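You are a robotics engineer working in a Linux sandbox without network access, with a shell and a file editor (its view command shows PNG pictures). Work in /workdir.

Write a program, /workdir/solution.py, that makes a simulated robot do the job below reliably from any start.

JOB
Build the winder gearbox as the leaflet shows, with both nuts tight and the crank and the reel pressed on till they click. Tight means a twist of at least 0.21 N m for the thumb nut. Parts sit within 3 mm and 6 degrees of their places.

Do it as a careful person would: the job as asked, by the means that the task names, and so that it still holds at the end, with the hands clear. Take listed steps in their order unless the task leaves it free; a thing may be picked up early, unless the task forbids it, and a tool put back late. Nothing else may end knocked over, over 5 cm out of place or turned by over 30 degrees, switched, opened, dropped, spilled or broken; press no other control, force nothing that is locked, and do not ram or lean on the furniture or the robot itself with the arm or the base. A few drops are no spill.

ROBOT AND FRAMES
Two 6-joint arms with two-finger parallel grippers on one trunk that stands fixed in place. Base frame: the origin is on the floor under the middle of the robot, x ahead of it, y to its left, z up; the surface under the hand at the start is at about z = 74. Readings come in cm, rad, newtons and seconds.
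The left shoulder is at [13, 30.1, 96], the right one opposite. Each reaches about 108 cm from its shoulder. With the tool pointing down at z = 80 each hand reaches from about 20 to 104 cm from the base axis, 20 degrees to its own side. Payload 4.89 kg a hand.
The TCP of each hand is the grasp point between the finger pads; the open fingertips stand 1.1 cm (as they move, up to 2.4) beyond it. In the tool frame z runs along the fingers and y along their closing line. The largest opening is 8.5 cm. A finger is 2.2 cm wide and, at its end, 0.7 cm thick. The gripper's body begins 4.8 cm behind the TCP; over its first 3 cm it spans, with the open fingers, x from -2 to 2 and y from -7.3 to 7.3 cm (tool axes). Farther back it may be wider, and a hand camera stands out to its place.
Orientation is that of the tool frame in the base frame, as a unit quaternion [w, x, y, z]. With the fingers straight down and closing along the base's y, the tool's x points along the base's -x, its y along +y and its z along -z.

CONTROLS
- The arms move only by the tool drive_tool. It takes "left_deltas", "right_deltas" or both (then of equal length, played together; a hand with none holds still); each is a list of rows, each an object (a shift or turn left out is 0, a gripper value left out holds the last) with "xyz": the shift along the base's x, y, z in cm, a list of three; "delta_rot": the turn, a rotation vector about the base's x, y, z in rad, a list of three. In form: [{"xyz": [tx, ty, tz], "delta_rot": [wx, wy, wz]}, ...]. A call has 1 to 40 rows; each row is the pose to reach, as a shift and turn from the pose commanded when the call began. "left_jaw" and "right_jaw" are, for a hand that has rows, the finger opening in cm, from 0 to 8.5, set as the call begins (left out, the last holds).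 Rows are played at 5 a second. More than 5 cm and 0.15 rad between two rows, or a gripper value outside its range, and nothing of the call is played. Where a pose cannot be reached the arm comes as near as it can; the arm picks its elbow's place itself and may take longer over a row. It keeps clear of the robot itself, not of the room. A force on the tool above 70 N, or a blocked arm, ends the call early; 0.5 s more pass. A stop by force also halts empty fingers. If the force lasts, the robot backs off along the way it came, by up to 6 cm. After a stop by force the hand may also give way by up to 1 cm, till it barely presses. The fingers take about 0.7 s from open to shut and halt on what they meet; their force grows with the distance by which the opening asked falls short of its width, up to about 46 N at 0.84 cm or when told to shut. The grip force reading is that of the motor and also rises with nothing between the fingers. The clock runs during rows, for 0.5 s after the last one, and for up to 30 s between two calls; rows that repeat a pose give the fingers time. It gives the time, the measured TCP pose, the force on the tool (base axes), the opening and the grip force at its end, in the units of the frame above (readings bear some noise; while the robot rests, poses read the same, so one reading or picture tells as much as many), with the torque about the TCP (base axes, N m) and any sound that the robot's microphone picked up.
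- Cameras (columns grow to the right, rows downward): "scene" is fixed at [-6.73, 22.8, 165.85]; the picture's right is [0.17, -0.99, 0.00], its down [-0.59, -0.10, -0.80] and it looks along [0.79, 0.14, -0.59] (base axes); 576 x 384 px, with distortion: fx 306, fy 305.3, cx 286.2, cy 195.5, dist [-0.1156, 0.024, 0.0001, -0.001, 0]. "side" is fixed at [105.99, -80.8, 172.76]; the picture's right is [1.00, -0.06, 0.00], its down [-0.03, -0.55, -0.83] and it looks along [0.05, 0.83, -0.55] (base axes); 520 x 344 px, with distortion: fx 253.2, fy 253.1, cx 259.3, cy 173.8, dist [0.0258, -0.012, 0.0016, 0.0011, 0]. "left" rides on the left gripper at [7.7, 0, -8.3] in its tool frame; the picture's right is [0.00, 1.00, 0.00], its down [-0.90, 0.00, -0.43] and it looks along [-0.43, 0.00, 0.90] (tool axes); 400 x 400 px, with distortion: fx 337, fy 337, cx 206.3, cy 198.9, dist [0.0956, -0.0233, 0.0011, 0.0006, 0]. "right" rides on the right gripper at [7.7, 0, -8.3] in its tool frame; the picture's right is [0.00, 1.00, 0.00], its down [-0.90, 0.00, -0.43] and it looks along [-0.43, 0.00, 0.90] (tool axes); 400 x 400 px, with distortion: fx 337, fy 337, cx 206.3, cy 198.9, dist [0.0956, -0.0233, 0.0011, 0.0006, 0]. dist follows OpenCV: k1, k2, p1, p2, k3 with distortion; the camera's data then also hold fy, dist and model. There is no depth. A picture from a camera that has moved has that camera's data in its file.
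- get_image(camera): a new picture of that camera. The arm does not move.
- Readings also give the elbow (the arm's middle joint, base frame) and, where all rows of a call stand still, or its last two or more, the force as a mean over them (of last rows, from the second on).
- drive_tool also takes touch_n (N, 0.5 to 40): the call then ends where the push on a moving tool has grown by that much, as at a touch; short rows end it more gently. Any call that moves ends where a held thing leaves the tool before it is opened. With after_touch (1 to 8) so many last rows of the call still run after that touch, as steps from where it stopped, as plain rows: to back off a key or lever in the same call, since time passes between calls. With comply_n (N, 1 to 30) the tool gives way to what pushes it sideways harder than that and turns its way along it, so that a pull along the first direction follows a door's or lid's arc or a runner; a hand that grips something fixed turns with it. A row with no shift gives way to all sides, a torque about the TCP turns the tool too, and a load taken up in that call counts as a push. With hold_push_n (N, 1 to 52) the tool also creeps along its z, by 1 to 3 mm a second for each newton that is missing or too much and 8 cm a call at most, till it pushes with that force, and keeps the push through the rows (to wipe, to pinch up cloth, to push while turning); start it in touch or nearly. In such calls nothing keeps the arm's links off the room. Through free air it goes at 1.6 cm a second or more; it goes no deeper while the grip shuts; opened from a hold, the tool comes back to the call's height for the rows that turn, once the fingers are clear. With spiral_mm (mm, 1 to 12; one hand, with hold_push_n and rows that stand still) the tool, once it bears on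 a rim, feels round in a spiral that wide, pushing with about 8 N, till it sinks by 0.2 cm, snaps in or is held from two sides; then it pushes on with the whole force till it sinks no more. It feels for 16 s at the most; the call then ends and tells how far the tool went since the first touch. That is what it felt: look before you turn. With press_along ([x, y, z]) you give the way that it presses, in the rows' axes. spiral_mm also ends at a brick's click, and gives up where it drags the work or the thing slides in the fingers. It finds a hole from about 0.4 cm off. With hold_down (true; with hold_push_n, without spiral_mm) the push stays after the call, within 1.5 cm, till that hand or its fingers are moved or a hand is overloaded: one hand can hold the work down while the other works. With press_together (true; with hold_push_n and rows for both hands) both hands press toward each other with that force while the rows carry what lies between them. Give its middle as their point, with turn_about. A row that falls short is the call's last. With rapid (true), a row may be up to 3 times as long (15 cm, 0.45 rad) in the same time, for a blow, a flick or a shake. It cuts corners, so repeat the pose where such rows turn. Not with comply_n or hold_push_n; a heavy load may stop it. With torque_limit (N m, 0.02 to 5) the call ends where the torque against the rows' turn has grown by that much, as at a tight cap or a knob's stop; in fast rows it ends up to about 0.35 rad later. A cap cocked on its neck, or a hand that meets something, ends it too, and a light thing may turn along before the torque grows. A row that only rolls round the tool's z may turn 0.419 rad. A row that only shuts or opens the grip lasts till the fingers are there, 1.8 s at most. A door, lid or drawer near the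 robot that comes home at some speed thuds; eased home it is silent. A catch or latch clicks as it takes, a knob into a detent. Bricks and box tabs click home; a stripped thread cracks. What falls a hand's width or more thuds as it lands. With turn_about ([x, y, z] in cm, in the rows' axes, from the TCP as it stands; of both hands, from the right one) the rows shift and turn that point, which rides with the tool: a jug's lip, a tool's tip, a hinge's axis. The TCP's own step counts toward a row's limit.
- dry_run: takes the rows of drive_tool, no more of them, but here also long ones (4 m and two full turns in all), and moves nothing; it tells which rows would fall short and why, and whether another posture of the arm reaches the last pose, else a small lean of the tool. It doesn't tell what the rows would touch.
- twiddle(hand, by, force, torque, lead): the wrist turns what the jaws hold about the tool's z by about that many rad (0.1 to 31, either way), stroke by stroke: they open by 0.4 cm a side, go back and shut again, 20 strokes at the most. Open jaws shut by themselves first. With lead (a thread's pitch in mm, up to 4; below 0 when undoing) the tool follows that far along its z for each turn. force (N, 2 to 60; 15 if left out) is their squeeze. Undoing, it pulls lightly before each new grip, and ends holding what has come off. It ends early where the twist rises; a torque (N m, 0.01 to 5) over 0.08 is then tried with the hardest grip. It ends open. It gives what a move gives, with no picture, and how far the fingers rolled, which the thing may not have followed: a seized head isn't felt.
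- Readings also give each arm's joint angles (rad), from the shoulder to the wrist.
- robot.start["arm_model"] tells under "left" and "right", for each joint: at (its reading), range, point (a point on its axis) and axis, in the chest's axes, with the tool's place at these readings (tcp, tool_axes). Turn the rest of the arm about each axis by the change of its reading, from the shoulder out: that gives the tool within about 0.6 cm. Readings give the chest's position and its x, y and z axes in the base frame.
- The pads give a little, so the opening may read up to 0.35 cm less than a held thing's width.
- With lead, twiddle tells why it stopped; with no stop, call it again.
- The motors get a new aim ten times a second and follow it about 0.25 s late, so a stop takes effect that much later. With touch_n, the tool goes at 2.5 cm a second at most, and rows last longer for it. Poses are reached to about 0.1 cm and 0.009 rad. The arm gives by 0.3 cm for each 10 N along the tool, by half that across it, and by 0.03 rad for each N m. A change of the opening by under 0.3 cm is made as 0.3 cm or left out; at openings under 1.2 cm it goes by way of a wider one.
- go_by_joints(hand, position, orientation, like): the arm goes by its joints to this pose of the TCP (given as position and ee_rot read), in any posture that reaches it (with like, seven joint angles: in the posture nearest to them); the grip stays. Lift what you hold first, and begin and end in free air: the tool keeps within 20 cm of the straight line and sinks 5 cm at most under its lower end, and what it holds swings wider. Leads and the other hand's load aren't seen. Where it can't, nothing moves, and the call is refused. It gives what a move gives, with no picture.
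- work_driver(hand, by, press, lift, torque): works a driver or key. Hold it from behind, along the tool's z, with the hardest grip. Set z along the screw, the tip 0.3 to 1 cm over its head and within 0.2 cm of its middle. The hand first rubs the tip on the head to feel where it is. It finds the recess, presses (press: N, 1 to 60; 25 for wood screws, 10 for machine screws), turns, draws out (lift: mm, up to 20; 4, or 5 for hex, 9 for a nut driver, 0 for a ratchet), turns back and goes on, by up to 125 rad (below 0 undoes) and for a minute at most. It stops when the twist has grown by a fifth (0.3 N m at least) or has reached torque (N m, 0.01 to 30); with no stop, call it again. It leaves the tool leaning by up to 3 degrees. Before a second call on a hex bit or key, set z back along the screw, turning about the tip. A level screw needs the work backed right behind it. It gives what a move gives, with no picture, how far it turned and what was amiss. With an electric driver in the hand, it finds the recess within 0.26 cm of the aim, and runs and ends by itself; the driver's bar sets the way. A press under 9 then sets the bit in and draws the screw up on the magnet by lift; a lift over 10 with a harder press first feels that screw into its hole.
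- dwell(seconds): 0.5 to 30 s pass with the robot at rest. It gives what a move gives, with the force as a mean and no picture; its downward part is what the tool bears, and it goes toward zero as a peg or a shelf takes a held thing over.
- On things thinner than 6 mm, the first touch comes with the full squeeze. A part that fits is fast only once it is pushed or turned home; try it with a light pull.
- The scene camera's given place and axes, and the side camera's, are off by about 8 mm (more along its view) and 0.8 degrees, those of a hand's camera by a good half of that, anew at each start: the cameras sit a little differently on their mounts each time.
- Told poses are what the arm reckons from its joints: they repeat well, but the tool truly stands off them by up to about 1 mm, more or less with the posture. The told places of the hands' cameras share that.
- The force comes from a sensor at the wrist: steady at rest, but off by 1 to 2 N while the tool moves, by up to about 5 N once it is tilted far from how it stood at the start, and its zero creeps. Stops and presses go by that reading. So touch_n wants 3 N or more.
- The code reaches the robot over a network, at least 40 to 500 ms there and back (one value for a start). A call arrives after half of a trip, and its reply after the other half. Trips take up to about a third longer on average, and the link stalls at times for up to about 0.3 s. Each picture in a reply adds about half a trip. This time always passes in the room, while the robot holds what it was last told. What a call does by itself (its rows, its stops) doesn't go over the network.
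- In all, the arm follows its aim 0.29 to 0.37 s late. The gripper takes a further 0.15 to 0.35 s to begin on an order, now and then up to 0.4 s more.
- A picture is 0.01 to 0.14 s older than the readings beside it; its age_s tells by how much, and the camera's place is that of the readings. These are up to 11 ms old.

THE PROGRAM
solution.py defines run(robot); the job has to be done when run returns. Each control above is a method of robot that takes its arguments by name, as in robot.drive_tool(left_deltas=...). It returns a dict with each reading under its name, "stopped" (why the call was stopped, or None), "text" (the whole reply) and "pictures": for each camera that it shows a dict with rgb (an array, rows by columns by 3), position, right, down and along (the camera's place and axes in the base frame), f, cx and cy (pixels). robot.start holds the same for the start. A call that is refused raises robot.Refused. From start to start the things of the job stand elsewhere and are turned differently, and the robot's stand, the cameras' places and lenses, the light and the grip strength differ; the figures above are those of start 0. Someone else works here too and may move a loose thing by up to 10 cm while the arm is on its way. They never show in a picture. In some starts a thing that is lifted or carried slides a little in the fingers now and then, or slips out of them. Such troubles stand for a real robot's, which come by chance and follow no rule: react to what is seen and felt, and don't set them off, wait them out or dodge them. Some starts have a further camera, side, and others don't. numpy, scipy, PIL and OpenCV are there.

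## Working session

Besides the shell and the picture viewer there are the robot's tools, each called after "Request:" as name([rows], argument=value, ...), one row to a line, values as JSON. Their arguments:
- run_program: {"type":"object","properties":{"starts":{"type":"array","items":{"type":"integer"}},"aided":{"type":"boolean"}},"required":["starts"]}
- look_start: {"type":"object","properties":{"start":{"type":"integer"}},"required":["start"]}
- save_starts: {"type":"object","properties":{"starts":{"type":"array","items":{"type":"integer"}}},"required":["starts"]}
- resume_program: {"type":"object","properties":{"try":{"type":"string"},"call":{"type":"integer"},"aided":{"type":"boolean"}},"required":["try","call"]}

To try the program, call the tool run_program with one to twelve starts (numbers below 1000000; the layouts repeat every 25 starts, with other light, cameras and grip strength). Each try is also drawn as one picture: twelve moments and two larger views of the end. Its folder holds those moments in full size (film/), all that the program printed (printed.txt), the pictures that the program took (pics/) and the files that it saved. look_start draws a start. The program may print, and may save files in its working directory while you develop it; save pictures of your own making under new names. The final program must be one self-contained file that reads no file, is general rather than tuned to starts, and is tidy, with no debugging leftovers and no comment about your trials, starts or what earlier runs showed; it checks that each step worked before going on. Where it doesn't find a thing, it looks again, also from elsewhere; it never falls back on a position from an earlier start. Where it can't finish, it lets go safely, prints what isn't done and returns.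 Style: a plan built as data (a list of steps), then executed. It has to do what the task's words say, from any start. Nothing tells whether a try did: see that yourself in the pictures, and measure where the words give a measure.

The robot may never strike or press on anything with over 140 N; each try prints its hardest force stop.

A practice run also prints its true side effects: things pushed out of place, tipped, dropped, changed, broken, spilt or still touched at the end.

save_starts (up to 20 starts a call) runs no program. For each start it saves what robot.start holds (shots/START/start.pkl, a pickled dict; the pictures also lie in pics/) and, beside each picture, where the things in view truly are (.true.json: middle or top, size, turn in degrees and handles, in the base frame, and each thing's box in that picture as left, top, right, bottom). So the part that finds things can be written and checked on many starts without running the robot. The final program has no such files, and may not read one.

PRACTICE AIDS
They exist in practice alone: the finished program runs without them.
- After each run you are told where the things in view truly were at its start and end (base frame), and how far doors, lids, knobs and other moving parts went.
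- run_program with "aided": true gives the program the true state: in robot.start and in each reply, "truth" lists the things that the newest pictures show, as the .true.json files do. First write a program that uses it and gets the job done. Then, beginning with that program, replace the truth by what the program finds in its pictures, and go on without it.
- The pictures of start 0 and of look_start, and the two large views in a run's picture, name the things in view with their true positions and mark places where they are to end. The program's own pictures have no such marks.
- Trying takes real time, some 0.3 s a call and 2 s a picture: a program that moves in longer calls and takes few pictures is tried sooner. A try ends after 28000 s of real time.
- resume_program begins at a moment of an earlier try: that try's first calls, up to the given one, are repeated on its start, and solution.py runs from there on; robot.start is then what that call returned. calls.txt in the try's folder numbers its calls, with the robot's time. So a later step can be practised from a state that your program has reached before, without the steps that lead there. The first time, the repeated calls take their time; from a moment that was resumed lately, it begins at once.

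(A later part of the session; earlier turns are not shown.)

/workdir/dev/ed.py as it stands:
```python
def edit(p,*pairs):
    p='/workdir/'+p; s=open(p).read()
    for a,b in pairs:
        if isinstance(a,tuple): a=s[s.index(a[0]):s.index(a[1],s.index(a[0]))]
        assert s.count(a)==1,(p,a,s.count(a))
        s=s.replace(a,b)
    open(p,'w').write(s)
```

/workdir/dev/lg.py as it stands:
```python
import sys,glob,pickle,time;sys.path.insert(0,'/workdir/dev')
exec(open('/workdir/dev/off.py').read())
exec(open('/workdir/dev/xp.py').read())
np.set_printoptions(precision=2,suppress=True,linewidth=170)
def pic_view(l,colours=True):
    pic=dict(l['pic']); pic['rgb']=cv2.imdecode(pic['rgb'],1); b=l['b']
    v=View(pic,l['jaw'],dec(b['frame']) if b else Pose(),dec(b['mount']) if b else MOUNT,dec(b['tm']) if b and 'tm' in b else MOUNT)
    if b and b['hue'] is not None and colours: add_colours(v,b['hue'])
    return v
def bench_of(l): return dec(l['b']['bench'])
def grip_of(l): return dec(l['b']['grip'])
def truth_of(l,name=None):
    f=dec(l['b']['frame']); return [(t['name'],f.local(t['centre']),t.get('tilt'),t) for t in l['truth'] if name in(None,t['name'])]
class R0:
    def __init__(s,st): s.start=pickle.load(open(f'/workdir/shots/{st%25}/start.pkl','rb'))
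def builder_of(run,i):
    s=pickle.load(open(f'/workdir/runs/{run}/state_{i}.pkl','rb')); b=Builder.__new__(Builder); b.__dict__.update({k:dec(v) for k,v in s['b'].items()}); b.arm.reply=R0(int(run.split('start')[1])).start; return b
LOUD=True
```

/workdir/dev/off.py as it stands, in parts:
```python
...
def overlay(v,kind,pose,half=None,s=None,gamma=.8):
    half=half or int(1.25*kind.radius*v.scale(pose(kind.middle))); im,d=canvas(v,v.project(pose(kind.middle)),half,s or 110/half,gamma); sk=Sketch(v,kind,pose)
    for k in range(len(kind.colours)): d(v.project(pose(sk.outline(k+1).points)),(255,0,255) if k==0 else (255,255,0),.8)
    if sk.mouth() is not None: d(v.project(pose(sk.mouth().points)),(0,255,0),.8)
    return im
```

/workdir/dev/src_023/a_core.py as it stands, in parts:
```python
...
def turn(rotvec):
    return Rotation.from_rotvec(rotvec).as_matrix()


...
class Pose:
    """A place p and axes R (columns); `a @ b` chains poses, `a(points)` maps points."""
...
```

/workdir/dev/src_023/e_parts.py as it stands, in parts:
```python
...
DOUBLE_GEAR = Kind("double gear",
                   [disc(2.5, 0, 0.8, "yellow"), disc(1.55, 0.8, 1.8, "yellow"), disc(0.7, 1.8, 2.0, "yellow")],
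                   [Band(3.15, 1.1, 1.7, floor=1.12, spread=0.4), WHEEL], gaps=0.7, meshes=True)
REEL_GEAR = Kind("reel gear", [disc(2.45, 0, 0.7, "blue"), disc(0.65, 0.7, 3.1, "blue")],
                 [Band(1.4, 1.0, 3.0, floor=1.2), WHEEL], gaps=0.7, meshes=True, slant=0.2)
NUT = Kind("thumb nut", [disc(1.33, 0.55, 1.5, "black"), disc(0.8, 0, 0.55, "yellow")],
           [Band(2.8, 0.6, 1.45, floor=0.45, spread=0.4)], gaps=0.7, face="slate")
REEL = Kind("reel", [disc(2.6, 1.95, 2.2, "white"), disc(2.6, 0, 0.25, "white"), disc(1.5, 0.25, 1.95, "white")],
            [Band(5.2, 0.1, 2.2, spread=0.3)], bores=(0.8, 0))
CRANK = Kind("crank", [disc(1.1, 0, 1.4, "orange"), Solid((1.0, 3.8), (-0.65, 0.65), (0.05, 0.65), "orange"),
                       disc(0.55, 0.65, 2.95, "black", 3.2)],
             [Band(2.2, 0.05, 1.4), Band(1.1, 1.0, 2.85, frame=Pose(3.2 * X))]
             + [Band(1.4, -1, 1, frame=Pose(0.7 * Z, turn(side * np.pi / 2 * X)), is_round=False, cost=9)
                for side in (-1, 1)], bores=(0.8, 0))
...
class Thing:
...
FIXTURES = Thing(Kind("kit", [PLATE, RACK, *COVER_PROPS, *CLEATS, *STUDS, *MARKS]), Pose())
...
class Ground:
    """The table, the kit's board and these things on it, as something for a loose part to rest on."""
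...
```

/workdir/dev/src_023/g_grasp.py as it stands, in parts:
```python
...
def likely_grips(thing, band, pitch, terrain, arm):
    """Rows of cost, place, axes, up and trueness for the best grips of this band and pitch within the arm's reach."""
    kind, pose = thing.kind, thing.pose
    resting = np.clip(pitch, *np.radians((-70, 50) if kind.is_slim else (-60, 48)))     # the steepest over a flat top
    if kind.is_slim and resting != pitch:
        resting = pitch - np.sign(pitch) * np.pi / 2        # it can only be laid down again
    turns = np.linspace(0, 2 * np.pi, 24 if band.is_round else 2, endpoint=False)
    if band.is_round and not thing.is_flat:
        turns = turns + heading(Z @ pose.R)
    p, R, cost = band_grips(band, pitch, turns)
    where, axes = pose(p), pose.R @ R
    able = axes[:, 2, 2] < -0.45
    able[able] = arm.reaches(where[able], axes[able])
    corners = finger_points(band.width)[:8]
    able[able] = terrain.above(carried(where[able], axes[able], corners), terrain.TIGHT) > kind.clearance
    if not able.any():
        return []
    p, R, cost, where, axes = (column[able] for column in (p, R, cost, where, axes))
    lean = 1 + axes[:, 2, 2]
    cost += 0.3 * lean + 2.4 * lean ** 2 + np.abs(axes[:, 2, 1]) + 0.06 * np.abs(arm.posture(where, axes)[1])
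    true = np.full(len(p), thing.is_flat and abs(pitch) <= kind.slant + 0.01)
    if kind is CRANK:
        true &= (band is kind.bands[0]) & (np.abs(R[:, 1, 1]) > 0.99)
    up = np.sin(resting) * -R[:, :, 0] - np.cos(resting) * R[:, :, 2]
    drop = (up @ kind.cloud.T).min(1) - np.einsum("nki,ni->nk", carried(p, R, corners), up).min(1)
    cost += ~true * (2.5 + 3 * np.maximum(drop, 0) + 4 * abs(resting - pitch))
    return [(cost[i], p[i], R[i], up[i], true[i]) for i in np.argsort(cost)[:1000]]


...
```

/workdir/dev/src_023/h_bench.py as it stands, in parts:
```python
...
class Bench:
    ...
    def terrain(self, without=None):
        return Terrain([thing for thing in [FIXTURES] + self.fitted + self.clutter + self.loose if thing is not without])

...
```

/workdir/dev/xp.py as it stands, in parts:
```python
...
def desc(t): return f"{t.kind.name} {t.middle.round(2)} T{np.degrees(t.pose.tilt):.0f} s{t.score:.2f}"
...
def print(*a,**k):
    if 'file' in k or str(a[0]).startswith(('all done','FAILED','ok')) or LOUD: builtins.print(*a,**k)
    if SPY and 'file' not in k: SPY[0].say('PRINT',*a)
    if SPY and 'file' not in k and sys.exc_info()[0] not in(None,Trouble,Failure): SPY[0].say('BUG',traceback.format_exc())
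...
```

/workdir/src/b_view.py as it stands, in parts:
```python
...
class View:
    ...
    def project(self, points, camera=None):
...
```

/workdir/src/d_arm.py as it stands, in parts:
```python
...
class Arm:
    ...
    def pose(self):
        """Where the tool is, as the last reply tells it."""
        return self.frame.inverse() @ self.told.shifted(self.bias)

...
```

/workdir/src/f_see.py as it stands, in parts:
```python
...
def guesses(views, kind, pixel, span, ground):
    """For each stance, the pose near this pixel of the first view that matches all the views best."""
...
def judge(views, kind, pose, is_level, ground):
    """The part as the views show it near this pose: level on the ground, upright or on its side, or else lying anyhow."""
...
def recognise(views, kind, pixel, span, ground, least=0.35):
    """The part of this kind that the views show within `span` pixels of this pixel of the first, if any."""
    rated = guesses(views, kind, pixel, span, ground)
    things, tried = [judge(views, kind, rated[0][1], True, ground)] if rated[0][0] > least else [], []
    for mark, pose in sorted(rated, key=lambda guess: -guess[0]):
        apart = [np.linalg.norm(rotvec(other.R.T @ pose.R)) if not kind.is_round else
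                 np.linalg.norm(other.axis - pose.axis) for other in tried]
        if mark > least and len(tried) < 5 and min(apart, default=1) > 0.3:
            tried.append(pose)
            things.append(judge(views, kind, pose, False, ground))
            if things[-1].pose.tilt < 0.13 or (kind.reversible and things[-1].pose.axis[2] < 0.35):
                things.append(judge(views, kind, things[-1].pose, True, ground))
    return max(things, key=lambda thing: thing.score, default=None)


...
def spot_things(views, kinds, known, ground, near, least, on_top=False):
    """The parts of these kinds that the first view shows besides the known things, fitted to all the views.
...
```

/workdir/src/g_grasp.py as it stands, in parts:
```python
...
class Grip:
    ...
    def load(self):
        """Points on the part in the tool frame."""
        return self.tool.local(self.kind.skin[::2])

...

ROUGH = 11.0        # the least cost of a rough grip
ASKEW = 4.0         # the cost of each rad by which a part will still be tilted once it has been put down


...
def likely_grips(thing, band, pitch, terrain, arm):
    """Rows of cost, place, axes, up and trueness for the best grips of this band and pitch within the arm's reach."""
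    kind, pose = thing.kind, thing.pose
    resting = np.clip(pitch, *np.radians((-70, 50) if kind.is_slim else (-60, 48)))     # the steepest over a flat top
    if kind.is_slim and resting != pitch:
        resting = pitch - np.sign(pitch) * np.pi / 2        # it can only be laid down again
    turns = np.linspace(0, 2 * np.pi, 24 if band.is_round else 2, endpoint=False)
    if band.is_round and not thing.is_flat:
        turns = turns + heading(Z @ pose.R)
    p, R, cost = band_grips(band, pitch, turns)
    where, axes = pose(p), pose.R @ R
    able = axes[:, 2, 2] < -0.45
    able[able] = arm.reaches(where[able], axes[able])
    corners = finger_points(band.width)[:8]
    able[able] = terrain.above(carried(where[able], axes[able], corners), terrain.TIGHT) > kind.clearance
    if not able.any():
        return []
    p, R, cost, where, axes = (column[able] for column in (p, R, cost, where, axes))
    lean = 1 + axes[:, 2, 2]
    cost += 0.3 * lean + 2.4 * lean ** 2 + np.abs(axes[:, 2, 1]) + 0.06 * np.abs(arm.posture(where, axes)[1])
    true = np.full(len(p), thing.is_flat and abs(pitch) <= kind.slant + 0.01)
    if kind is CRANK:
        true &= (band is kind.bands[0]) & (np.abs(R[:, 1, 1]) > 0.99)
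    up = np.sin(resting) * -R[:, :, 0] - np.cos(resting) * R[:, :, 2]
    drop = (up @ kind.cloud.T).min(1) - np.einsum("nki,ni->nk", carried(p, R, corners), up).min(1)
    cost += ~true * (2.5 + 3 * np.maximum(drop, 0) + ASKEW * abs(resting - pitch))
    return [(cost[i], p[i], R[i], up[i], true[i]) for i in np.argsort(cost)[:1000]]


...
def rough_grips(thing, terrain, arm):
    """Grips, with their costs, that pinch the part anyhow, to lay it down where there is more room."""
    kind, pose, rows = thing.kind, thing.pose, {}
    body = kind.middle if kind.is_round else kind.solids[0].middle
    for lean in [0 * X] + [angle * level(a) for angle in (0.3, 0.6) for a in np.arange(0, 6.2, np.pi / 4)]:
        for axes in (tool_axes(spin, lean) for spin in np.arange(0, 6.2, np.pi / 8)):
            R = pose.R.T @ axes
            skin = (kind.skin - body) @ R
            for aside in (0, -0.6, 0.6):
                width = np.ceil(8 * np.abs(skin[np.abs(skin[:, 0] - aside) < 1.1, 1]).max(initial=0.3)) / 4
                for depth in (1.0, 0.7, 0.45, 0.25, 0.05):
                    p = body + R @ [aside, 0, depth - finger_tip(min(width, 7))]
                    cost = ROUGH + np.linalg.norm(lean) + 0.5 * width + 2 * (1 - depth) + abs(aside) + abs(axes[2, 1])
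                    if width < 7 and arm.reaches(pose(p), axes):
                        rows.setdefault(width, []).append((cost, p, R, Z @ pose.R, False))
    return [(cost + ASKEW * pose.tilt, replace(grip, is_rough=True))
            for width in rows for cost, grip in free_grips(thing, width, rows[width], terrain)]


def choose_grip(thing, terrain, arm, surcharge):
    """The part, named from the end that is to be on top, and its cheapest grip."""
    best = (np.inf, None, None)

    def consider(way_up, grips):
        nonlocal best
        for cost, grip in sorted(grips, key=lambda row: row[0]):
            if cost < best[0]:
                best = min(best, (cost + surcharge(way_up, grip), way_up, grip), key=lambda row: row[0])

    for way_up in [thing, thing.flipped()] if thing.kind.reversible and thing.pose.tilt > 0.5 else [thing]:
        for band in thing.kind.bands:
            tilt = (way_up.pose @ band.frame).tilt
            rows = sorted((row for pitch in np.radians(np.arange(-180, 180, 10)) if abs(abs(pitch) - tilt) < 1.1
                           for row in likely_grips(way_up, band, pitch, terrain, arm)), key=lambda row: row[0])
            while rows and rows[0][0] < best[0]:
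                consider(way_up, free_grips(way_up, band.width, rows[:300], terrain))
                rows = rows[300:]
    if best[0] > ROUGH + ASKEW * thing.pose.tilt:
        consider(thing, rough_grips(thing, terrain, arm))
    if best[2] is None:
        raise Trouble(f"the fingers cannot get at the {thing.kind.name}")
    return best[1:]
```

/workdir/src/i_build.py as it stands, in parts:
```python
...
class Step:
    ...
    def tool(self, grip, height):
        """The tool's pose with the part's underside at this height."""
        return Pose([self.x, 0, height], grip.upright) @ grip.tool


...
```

```bash
cd /workdir; python3 - <<'E'
exec(open('dev/ed.py').read())
edit('src/g_grasp.py',
 ("""ROUGH = 11.0        # the least cost of a rough grip
ASKEW = 4.0         # the cost of each rad by which a part will still be tilted once it has been put down
""","""def rough_cost(thing):
    \"\"\"The least cost of a rough grip, which does nothing for a part that is upside down.\"\"\"
    return 11 + 5 * max(thing.pose.tilt - np.pi / 2, 0)
"""),
 ("ASKEW * abs(resting - pitch))","4 * abs(resting - pitch))"),
 ("cost = ROUGH + np","cost = np"),
 ("(cost + ASKEW * pose.tilt, replace","(rough_cost(thing) + cost, replace"),
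 ("ROUGH + ASKEW * thing.pose.tilt","rough_cost(thing)"))
E
cat > dev/t_g3.py <<'E'
exec(open('/workdir/dev/lg.py').read())
b=builder_of('027_start220',21)
ter=b.bench.terrain()
for kind in (NUT,REEL,DOUBLE_GEAR,REEL_GEAR,CRANK):
  for tilt in (np.pi,2.7,2.2):
    R=turn(tilt*Y); p=np.array([24,-5,0.]); p[2]=-(kind.cloud@R.T)[:,2].min()
    t=Thing(kind,Pose(p,R)); costs=[]
    def sur(th,g): costs.append(g); return 0
    t0=time.time()
    try:
        th,g=choose_grip(t,ter,b.arm,sur)
        print(kind.name,round(np.degrees(tilt)),'rough',g.is_rough,'pitch',round(np.degrees(np.arccos(-g.tool.R[2,2]))),'rest',round(np.degrees(np.arccos(min(g.up[2],1)))),round(time.time()-t0,1))
    except Trouble as e: print(kind.name,tilt,e)
E
python3 dev/t_g3.py
```

```text
thumb nut 180 rough False pitch 160 rest 100 0.3
thumb nut 155 rough False pitch 140 rest 80 0.2
thumb nut 126 rough False pitch 110 rest 50 0.2
reel 180 rough False pitch 130 rest 70 0.3
reel 155 rough False pitch 110 rest 50 0.3
reel 126 rough False pitch 80 rest 20 0.3
double gear 180 rough False pitch 130 rest 70 1.3
double gear 155 rough False pitch 110 rest 50 0.8
double gear 126 rough False pitch 80 rest 20 0.4
reel gear 180 rough False pitch 120 rest 60 3.7
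reel gear 155 rough False pitch 100 rest 40 3.3
reel gear 126 rough False pitch 80 rest 20 0.5
crank 180 rough False pitch 120 rest 60 0.8
crank 155 rough False pitch 100 rest 40 0.6
crank 126 rough False pitch 70 rest 10 0.6
```

```bash
cd /workdir; (for k in "thumb nut" "long spacer" "double gear"; do echo "== $k"; python3 dev/t_ins.py "$k" '027_start2[012]*' ds; done > /tmp/a.txt 2>&1 &  for k in "pillar" "crank" "reel" "short spacer"; do echo "== $k"; python3 dev/t_ins.py "$k" '027_start2[012]*' ds; done > /tmp/b.txt 2>&1; wait); cat /tmp/a.txt /tmp/b.txt
```

```text
== thumb nut
ds0 T0:0 s0.86 e0.03 | ds0 T50:50 s0.71 e0.04 | ds2 T55:56 s0.70 e0.08 | ds2 T0:0 s0.86 e0.12 | ds3 T53:52 s0.73 e0.10 | ds3 T0:0 s0.87 e0.13 | ds9 T52:53 s0.72 e0.15 | ds9 T0:0 s0.87 e0.12 | ds10 T57:61 s0.67 e0.09 | ds10 T0:0 s0.85 e0.07 | ds15 T54:56 s0.71 e0.06 | ds15 T0:0 s0.84 e0.07 | ds18 T90:87 s0.68 e0.24 | ds18 T0:0 s0.84 e0.09 | ds21 T17:11 s0.75 e0.17 | ds21 T0:0 s0.84 e0.06 | 200 T47:43 s0.71 e0.07 | 200 T0:0 s0.86 e0.09 | 200 T0:0 s0.83 e0.07 | 206 T0:0 s0.85 e0.06 | 206 T0:0 s0.86 e0.05 | 207 T0:0 s0.82 e0.41 | 207 T42:45 s0.68 e0.48 | 207 T0:0 s0.81 e0.41 | 207 T0:0 s0.83 e0.38 | 209 T0:0 s0.86 e0.06 | 209 T49:51 s0.73 e0.06 | 209 T0:0 s0.87 e0.06 | 213 T51:51 s0.72 e0.11 | 213 T0:0 s0.85 e0.11 | 213 T0:0 s0.85 e0.11 | 217 T0:0 s0.84 e0.11 | 217 T0:0 s0.85 e0.10 | 220 T0:0 s0.85 e0.17 | 220 T0:0 s0.84 e0.05 | 220 T180:180 s0.70 e0.14 | 220 T180:177 s0.70 e0.15 | 220 T90:92 s0.78 e0.14 | 223 T0:0 s0.84 e0.14 | 223 T0:0 s0.85 e0.13 | 224 T0:0 s0.83 e0.05 | 224 T45:46 s0.78 e0.10 | 224 T0:0 s0.85 e0.16
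== long spacer
ds0 T0:0 s0.77 e0.10 | ds2 T0:0 s0.83 e0.09 | ds3 T90:90 s0.92 e0.05 | ds9 T0:0 s0.87 e0.06 | ds10 T90:90 s0.90 e0.11 | ds15 T0:0 s0.82 e0.04 | ds18 T0:0 s0.84 e0.09 | ds21 T0:0 s0.83 e0.12 | 200 T0:0 s0.82 e0.02 | 206 T0:0 s0.89 e0.07 | 207 T0:0 s0.82 e0.43 | 207 T0:0 s0.83 e0.40 | 207 T90:90 s0.91 e0.41 | 207 T180:0 s0.83 e0.39 | 207 T180:0 s0.81 e0.42 | 209 T0:0 s0.87 e0.10 | 213 T0:0 s0.80 e0.12 | 214 T0:0 s0.88 e0.09 | 217 T0:0 s0.84 e0.12 | 220 T90:90 s0.90 e0.14 | 220 T0:0 s0.83 e0.09 | 223 T0:0 s0.83 e0.11 | 224 T0:0 s0.86 e0.06
== double gear
ds0 T0:0 s0.86 e0.08 | ds0 T16:17 s0.82 e0.11 | ds2 T0:0 s0.86 e0.12 | ds2 T0:0 s0.86 e0.12 | ds3 T0:0 s0.88 e0.14 | ds3 T17:18 s0.81 e0.14 | ds9 T0:0 s0.87 e0.09 | ds9 T0:0 s0.86 e0.06 | ds10 T15:16 s0.81 e0.07 | ds10 T14:15 s0.83 e0.07 | ds15 T0:0 s0.85 e0.06 | ds15 T0:0 s0.86 e0.04 | ds18 T0:0 s0.86 e0.07 | ds18 T0:0 s0.87 e0.10 | ds21 T0:0 s0.87 e0.10 | ds21 T0:0 s0.87 e0.16 | 200 T0:0 s0.86 e0.04 | 200 T16:17 s0.79 e0.09 | 200 T0:0 s0.87 e0.07 | 206 T0:0 s0.86 e0.06 | 206 T0:0 s0.87 e0.05 | 207 T0:0 s0.83 e0.42 | 207 T0:0 s0.86 e0.42 | 209 T0:0 s0.87 e0.06 | 209 T0:0 s0.87 e0.06 | 213 T0:0 s0.87 e0.09 | 213 T15:16 s0.81 e0.15 | 213 T0:0 s0.87 e0.06 | 213 T0:0 s0.86 e0.07 | 214 T0:0 s0.87 e0.17 | 214 T0:0 s0.87 e0.14 | 217 T0:0 s0.86 e0.08 | 217 T0:0 s0.87 e0.09 | 220 T15:16 s0.80 e0.16 | 220 T0:0 s0.86 e0.16 | 220 T0:0 s0.86 e0.08 | 223 T0:0 s0.85 e0.09 | 223 T0:0 s0.86 e0.09 | 224 T0:0 s0.86 e0.07 | 224 T0:0 s0.86 e0.06
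== pillar
ds0 T0:0 s0.95 e0.11 | ds0 T0:0 s0.96 e0.06 | ds2 T0:0 s0.93 e0.11 | ds2 T0:0 s0.95 e0.12 | ds3 T90:90 s0.72 e0.06 | ds3 T0:0 s0.92 e0.10 | ds9 T90:90 s0.74 e0.13 | ds9 T0:0 s0.91 e0.11 | ds10 T0:0 s0.95 e0.06 | ds10 T0:0 s0.94 e0.09 | ds15 T0:0 s0.96 e0.04 | ds15 T0:0 s0.94 e0.07 | ds18 T0:0 s0.92 e0.11 | ds18 T0:0 s0.94 e0.14 | ds21 T90:90 s0.73 e0.10 | ds21 T90:90 s0.74 e0.10 | 200 T0:0 s0.90 e0.08 | 200 T0:0 s0.95 e0.09 | 206 T0:0 s0.95 e0.06 | 206 T0:0 s0.94 e0.04 | 207 T0:0 s0.92 e0.42 | 207 T0:0 s0.91 e0.37 | 209 T0:0 s0.95 e0.04 | 209 T90:90 s0.77 e0.10 | 209 T180:0 s0.96 e0.10 | 213 T0:0 s0.96 e0.12 | 213 T0:0 s0.94 e0.13 | 214 T0:0 s0.92 e0.16 | 217 T90:90 s0.78 e0.14 | 217 T0:0 s0.91 e0.11 | 217 T0:0 s0.93 e0.11 | 220 T0:0 s0.94 e0.11 | 220 T0:0 s0.92 e0.16 | 223 T0:0 s0.92 e0.14 | 223 T90:90 s0.68 e0.16 | 223 T0:0 s0.95 e0.13 | 224 T0:0 s0.95 e0.06 | 224 T90:90 s0.72 e0.07 | 224 T180:0 s0.93 e0.05
== crank
ds0 T86:86 s0.81 e0.10 | ds2 T94:95 s0.83 e0.12 | ds3 T119:121 s0.82 e0.10 | ds9 T94:93 s0.84 e0.15 | ds10 T94:95 s0.84 e0.11 | ds15 T94:106 s0.71 e0.15 | ds18 T93:93 s0.83 e0.17 | ds21 T94:94 s0.85 e0.06 | 200 T86:84 s0.82 e0.14 | 200 T0:0 s0.84 e0.10 | 206 T102:102 s0.81 e0.12 | 206 T0:0 s0.78 e0.07 | 209 T94:92 s0.84 e0.15 | 209 T0:0 s0.85 e0.07 | 209 T156:156 s0.74 e0.12 | 209 T0:0 s0.79 e0.11 | 213 T98:97 s0.83 e0.17 | 213 T0:0 s0.83 e0.04 | 217 T94:93 s0.82 e0.09 | 217 T0:0 s0.85 e0.07 | 220 T94:95 s0.85 e0.07 | 220 T0:0 s0.82 e0.04 | 223 T65:64 s0.81 e0.08 | 223 T0:14 s0.64 e0.20
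== reel
ds0 T16:17 s0.90 e0.10 | ds2 T0:0 s0.93 e0.09 | ds3 T0:0 s0.96 e0.06 | ds9 T0:0 s0.86 e0.07 | ds10 T18:19 s0.93 e0.06 | ds15 T0:0 s0.93 e0.04 | ds18 T0:0 s0.97 e0.14 | ds21 T0:0 s0.96 e0.10 | 200 T16:17 s0.89 e0.04 | 200 T0:0 s0.95 e0.05 | 200 T0:0 s0.88 e0.04 | 206 T11:12 s0.91 e0.11 | 206 T0:0 s0.96 e0.07 | 209 T0:0 s0.93 e0.03 | 213 T0:0 s0.92 e0.10 | 217 T0:0 s0.95 e0.08 | 220 T0:0 s0.95 e0.17 | 220 T0:0 s0.94 e0.11 | 223 T0:0 s0.93 e0.10
== short spacer
ds0 T0:0 s0.94 e0.12 | ds0 T0:0 s0.94 e0.13 | ds2 T0:0 s0.92 e0.12 | ds2 T0:0 s0.94 e0.09 | ds3 T0:0 s0.90 e0.13 | ds3 T0:0 s0.91 e0.12 | ds9 T0:0 s0.92 e0.08 | ds9 T0:0 s0.90 e0.07 | ds10 T0:0 s0.94 e0.06 | ds10 T0:0 s0.93 e0.07 | ds15 T0:0 s0.90 e0.02 | ds15 T0:0 s0.93 e0.06 | ds18 T0:0 s0.93 e0.07 | ds18 T0:0 s0.94 e0.10 | ds21 T90:90 s0.79 e0.01 | ds21 T0:0 s0.93 e0.08 | 200 T0:0 s0.91 e0.03 | 200 T0:0 s0.93 e0.07 | 206 T0:0 s0.92 e0.07 | 206 T180:0 s0.93 e0.07 | 207 T0:0 s0.87 e0.41 | 207 T0:0 s0.86 e0.44 | 209 T0:0 s0.93 e0.06 | 209 T0:0 s0.92 e0.08 | 213 T0:0 s0.92 e0.05 | 213 T0:NONE | 213 T0:0 s0.94 e0.11 | 214 T0:0 s0.87 e0.14 | 214 T0:0 s0.91 e0.10 | 217 T0:0 s0.92 e0.07 | 217 T0:0 s0.88 e0.10 | 217 T0:0 s0.90 e0.09 | 220 T0:0 s0.92 e0.15 | 220 T0:0 s0.91 e0.11 | 223 T0:0 s0.91 e0.12 | 223 T0:0 s0.90 e0.11 | 224 T0:0 s0.95 e0.07 | 224 T0:0 s0.94 e0.09
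```

```bash
cd /workdir; grep -n "crank \[" runs/027_start223/trace.txt | cut -c1-200 | tail -4; cat > dev/t_f.py <<'E'
exec(open('/workdir/dev/lg.py').read())
L=load('027_start223'); ims=[]
for i,(a,b) in enumerate(zip(L,L[1:])):
    if a['step']==21 and 'inspect' in a['name'] and 'inspect' in b['name']:
        V=[pic_view(a),pic_view(b)]; _,c,tl,_=truth_of(b,'crank')[0]
        f=spot_things(V,[CRANK],[FIXTURES],Ground([]),(c,3),0.3)
        print(i,tl,c,[desc(t) for t in f])
        if tl==0:
            for v in V: ims.append(overlay(v,CRANK,f[0].pose,70,3))
            r=guesses(V,CRANK,V[0].project(c),20,Ground([]))
            print([(round(m,2),round(np.degrees(p.tilt))) for m,p in r])
            t=judge(V,CRANK,f[0].pose,True,Ground([])); print(desc(t))
cv2.imwrite('dev/a.png',np.hstack(ims))
E
python3 dev/t_f.py
```

```text
1:[28 t49 p13]   survey cpu 23 axle [-17.15  13.5    2.5 ] T0 s1.00; axle [-21.15  13.5    2.5 ] T0 s1.00; axle [-25.15  13.5    2.5 ] T0 s1.00; axle [-29.15  13.5    2.5 ] T0 s1.00; cover [ 0.  12.  
160:[420 t1084 p96]   inspect crank [  5.76 -11.56   0.52] T64 s0.82 -> crank [  5.72 -11.6    0.38] T64 s0.81 truth-est [ 0.06 -0.03  0.04] T65
162:[437 t1123 p99]   inspect crank [22.02 -4.97  1.36] T0 s1.00 -> crank [21.98 -4.98  1.48] T0 s0.81 truth-est [ 0.01  0.05 -0.06] T0
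94 65 [  5.79 -11.63   0.42] ['crank [  5.72 -11.6    0.38] T64 s0.81']
97 0 [21.98 -4.93  1.42] ['crank [22.14 -4.8   1.39] T14 s0.64']
[(np.float64(0.53), 0), (np.float64(0.66), 30), (np.float64(0.55), 30), (np.float64(0.56), 30), (np.float64(0.56), 60), (np.float64(0.38), 90), (np.float64(0.59), 30), (np.float64(0.34), 120), (np.float64(0.34), 90), (np.float64(0.45), 60), (np.float64(0.49), 60), (np.float64(0.33), 90), (np.float64(0.37), 120), (np.float64(0.44), 150), (np.float64(0.5), 30), (np.float64(0.46), 30), (np.float64(0.53), 0), (np.float64(0.4), 90), (np.float64(0.45), 180), (np.float64(0.37), 90), (np.float64(0.53), 30), (np.float64(0.39), 150), (np.float64(0.43), 150), (np.float64(0.26), 60), (np.float64(0.34), 90)]
crank [21.98 -4.98  1.48] T0 s0.81
```

View /workdir/dev/a.png

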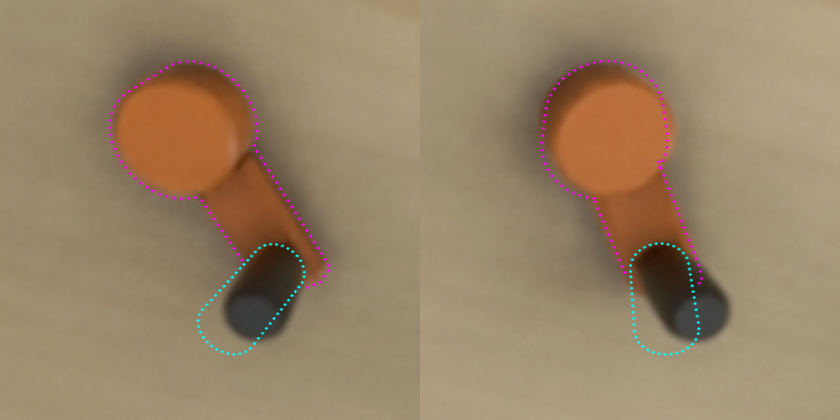

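```bash
cd /workdir; sed -i 's/if things\[-1\].pose.tilt < 0.13 or (kind.rev/if things[-1].pose.tilt < 0.4 or (kind.rev/' src/f_see.py; python3 dev/t_f.py | head -2; rm -rf dev/src_028; cp -r src dev/src_028; cat src/*.py > solution.py; python3 -c "
import ast;ast.parse(open('solution.py').read())"; wc solution.py; python3 -m pyflakes solution.py 2>&1 | head
```

```text
94 65 [  5.79 -11.63   0.42] ['crank [  5.72 -11.6    0.38] T64 s0.81']
97 0 [21.98 -4.93  1.42] ['crank [21.98 -4.98  1.48] T0 s0.81']
 1928 11726 95688 solution.py
python3.13: No module named pyflakes
```

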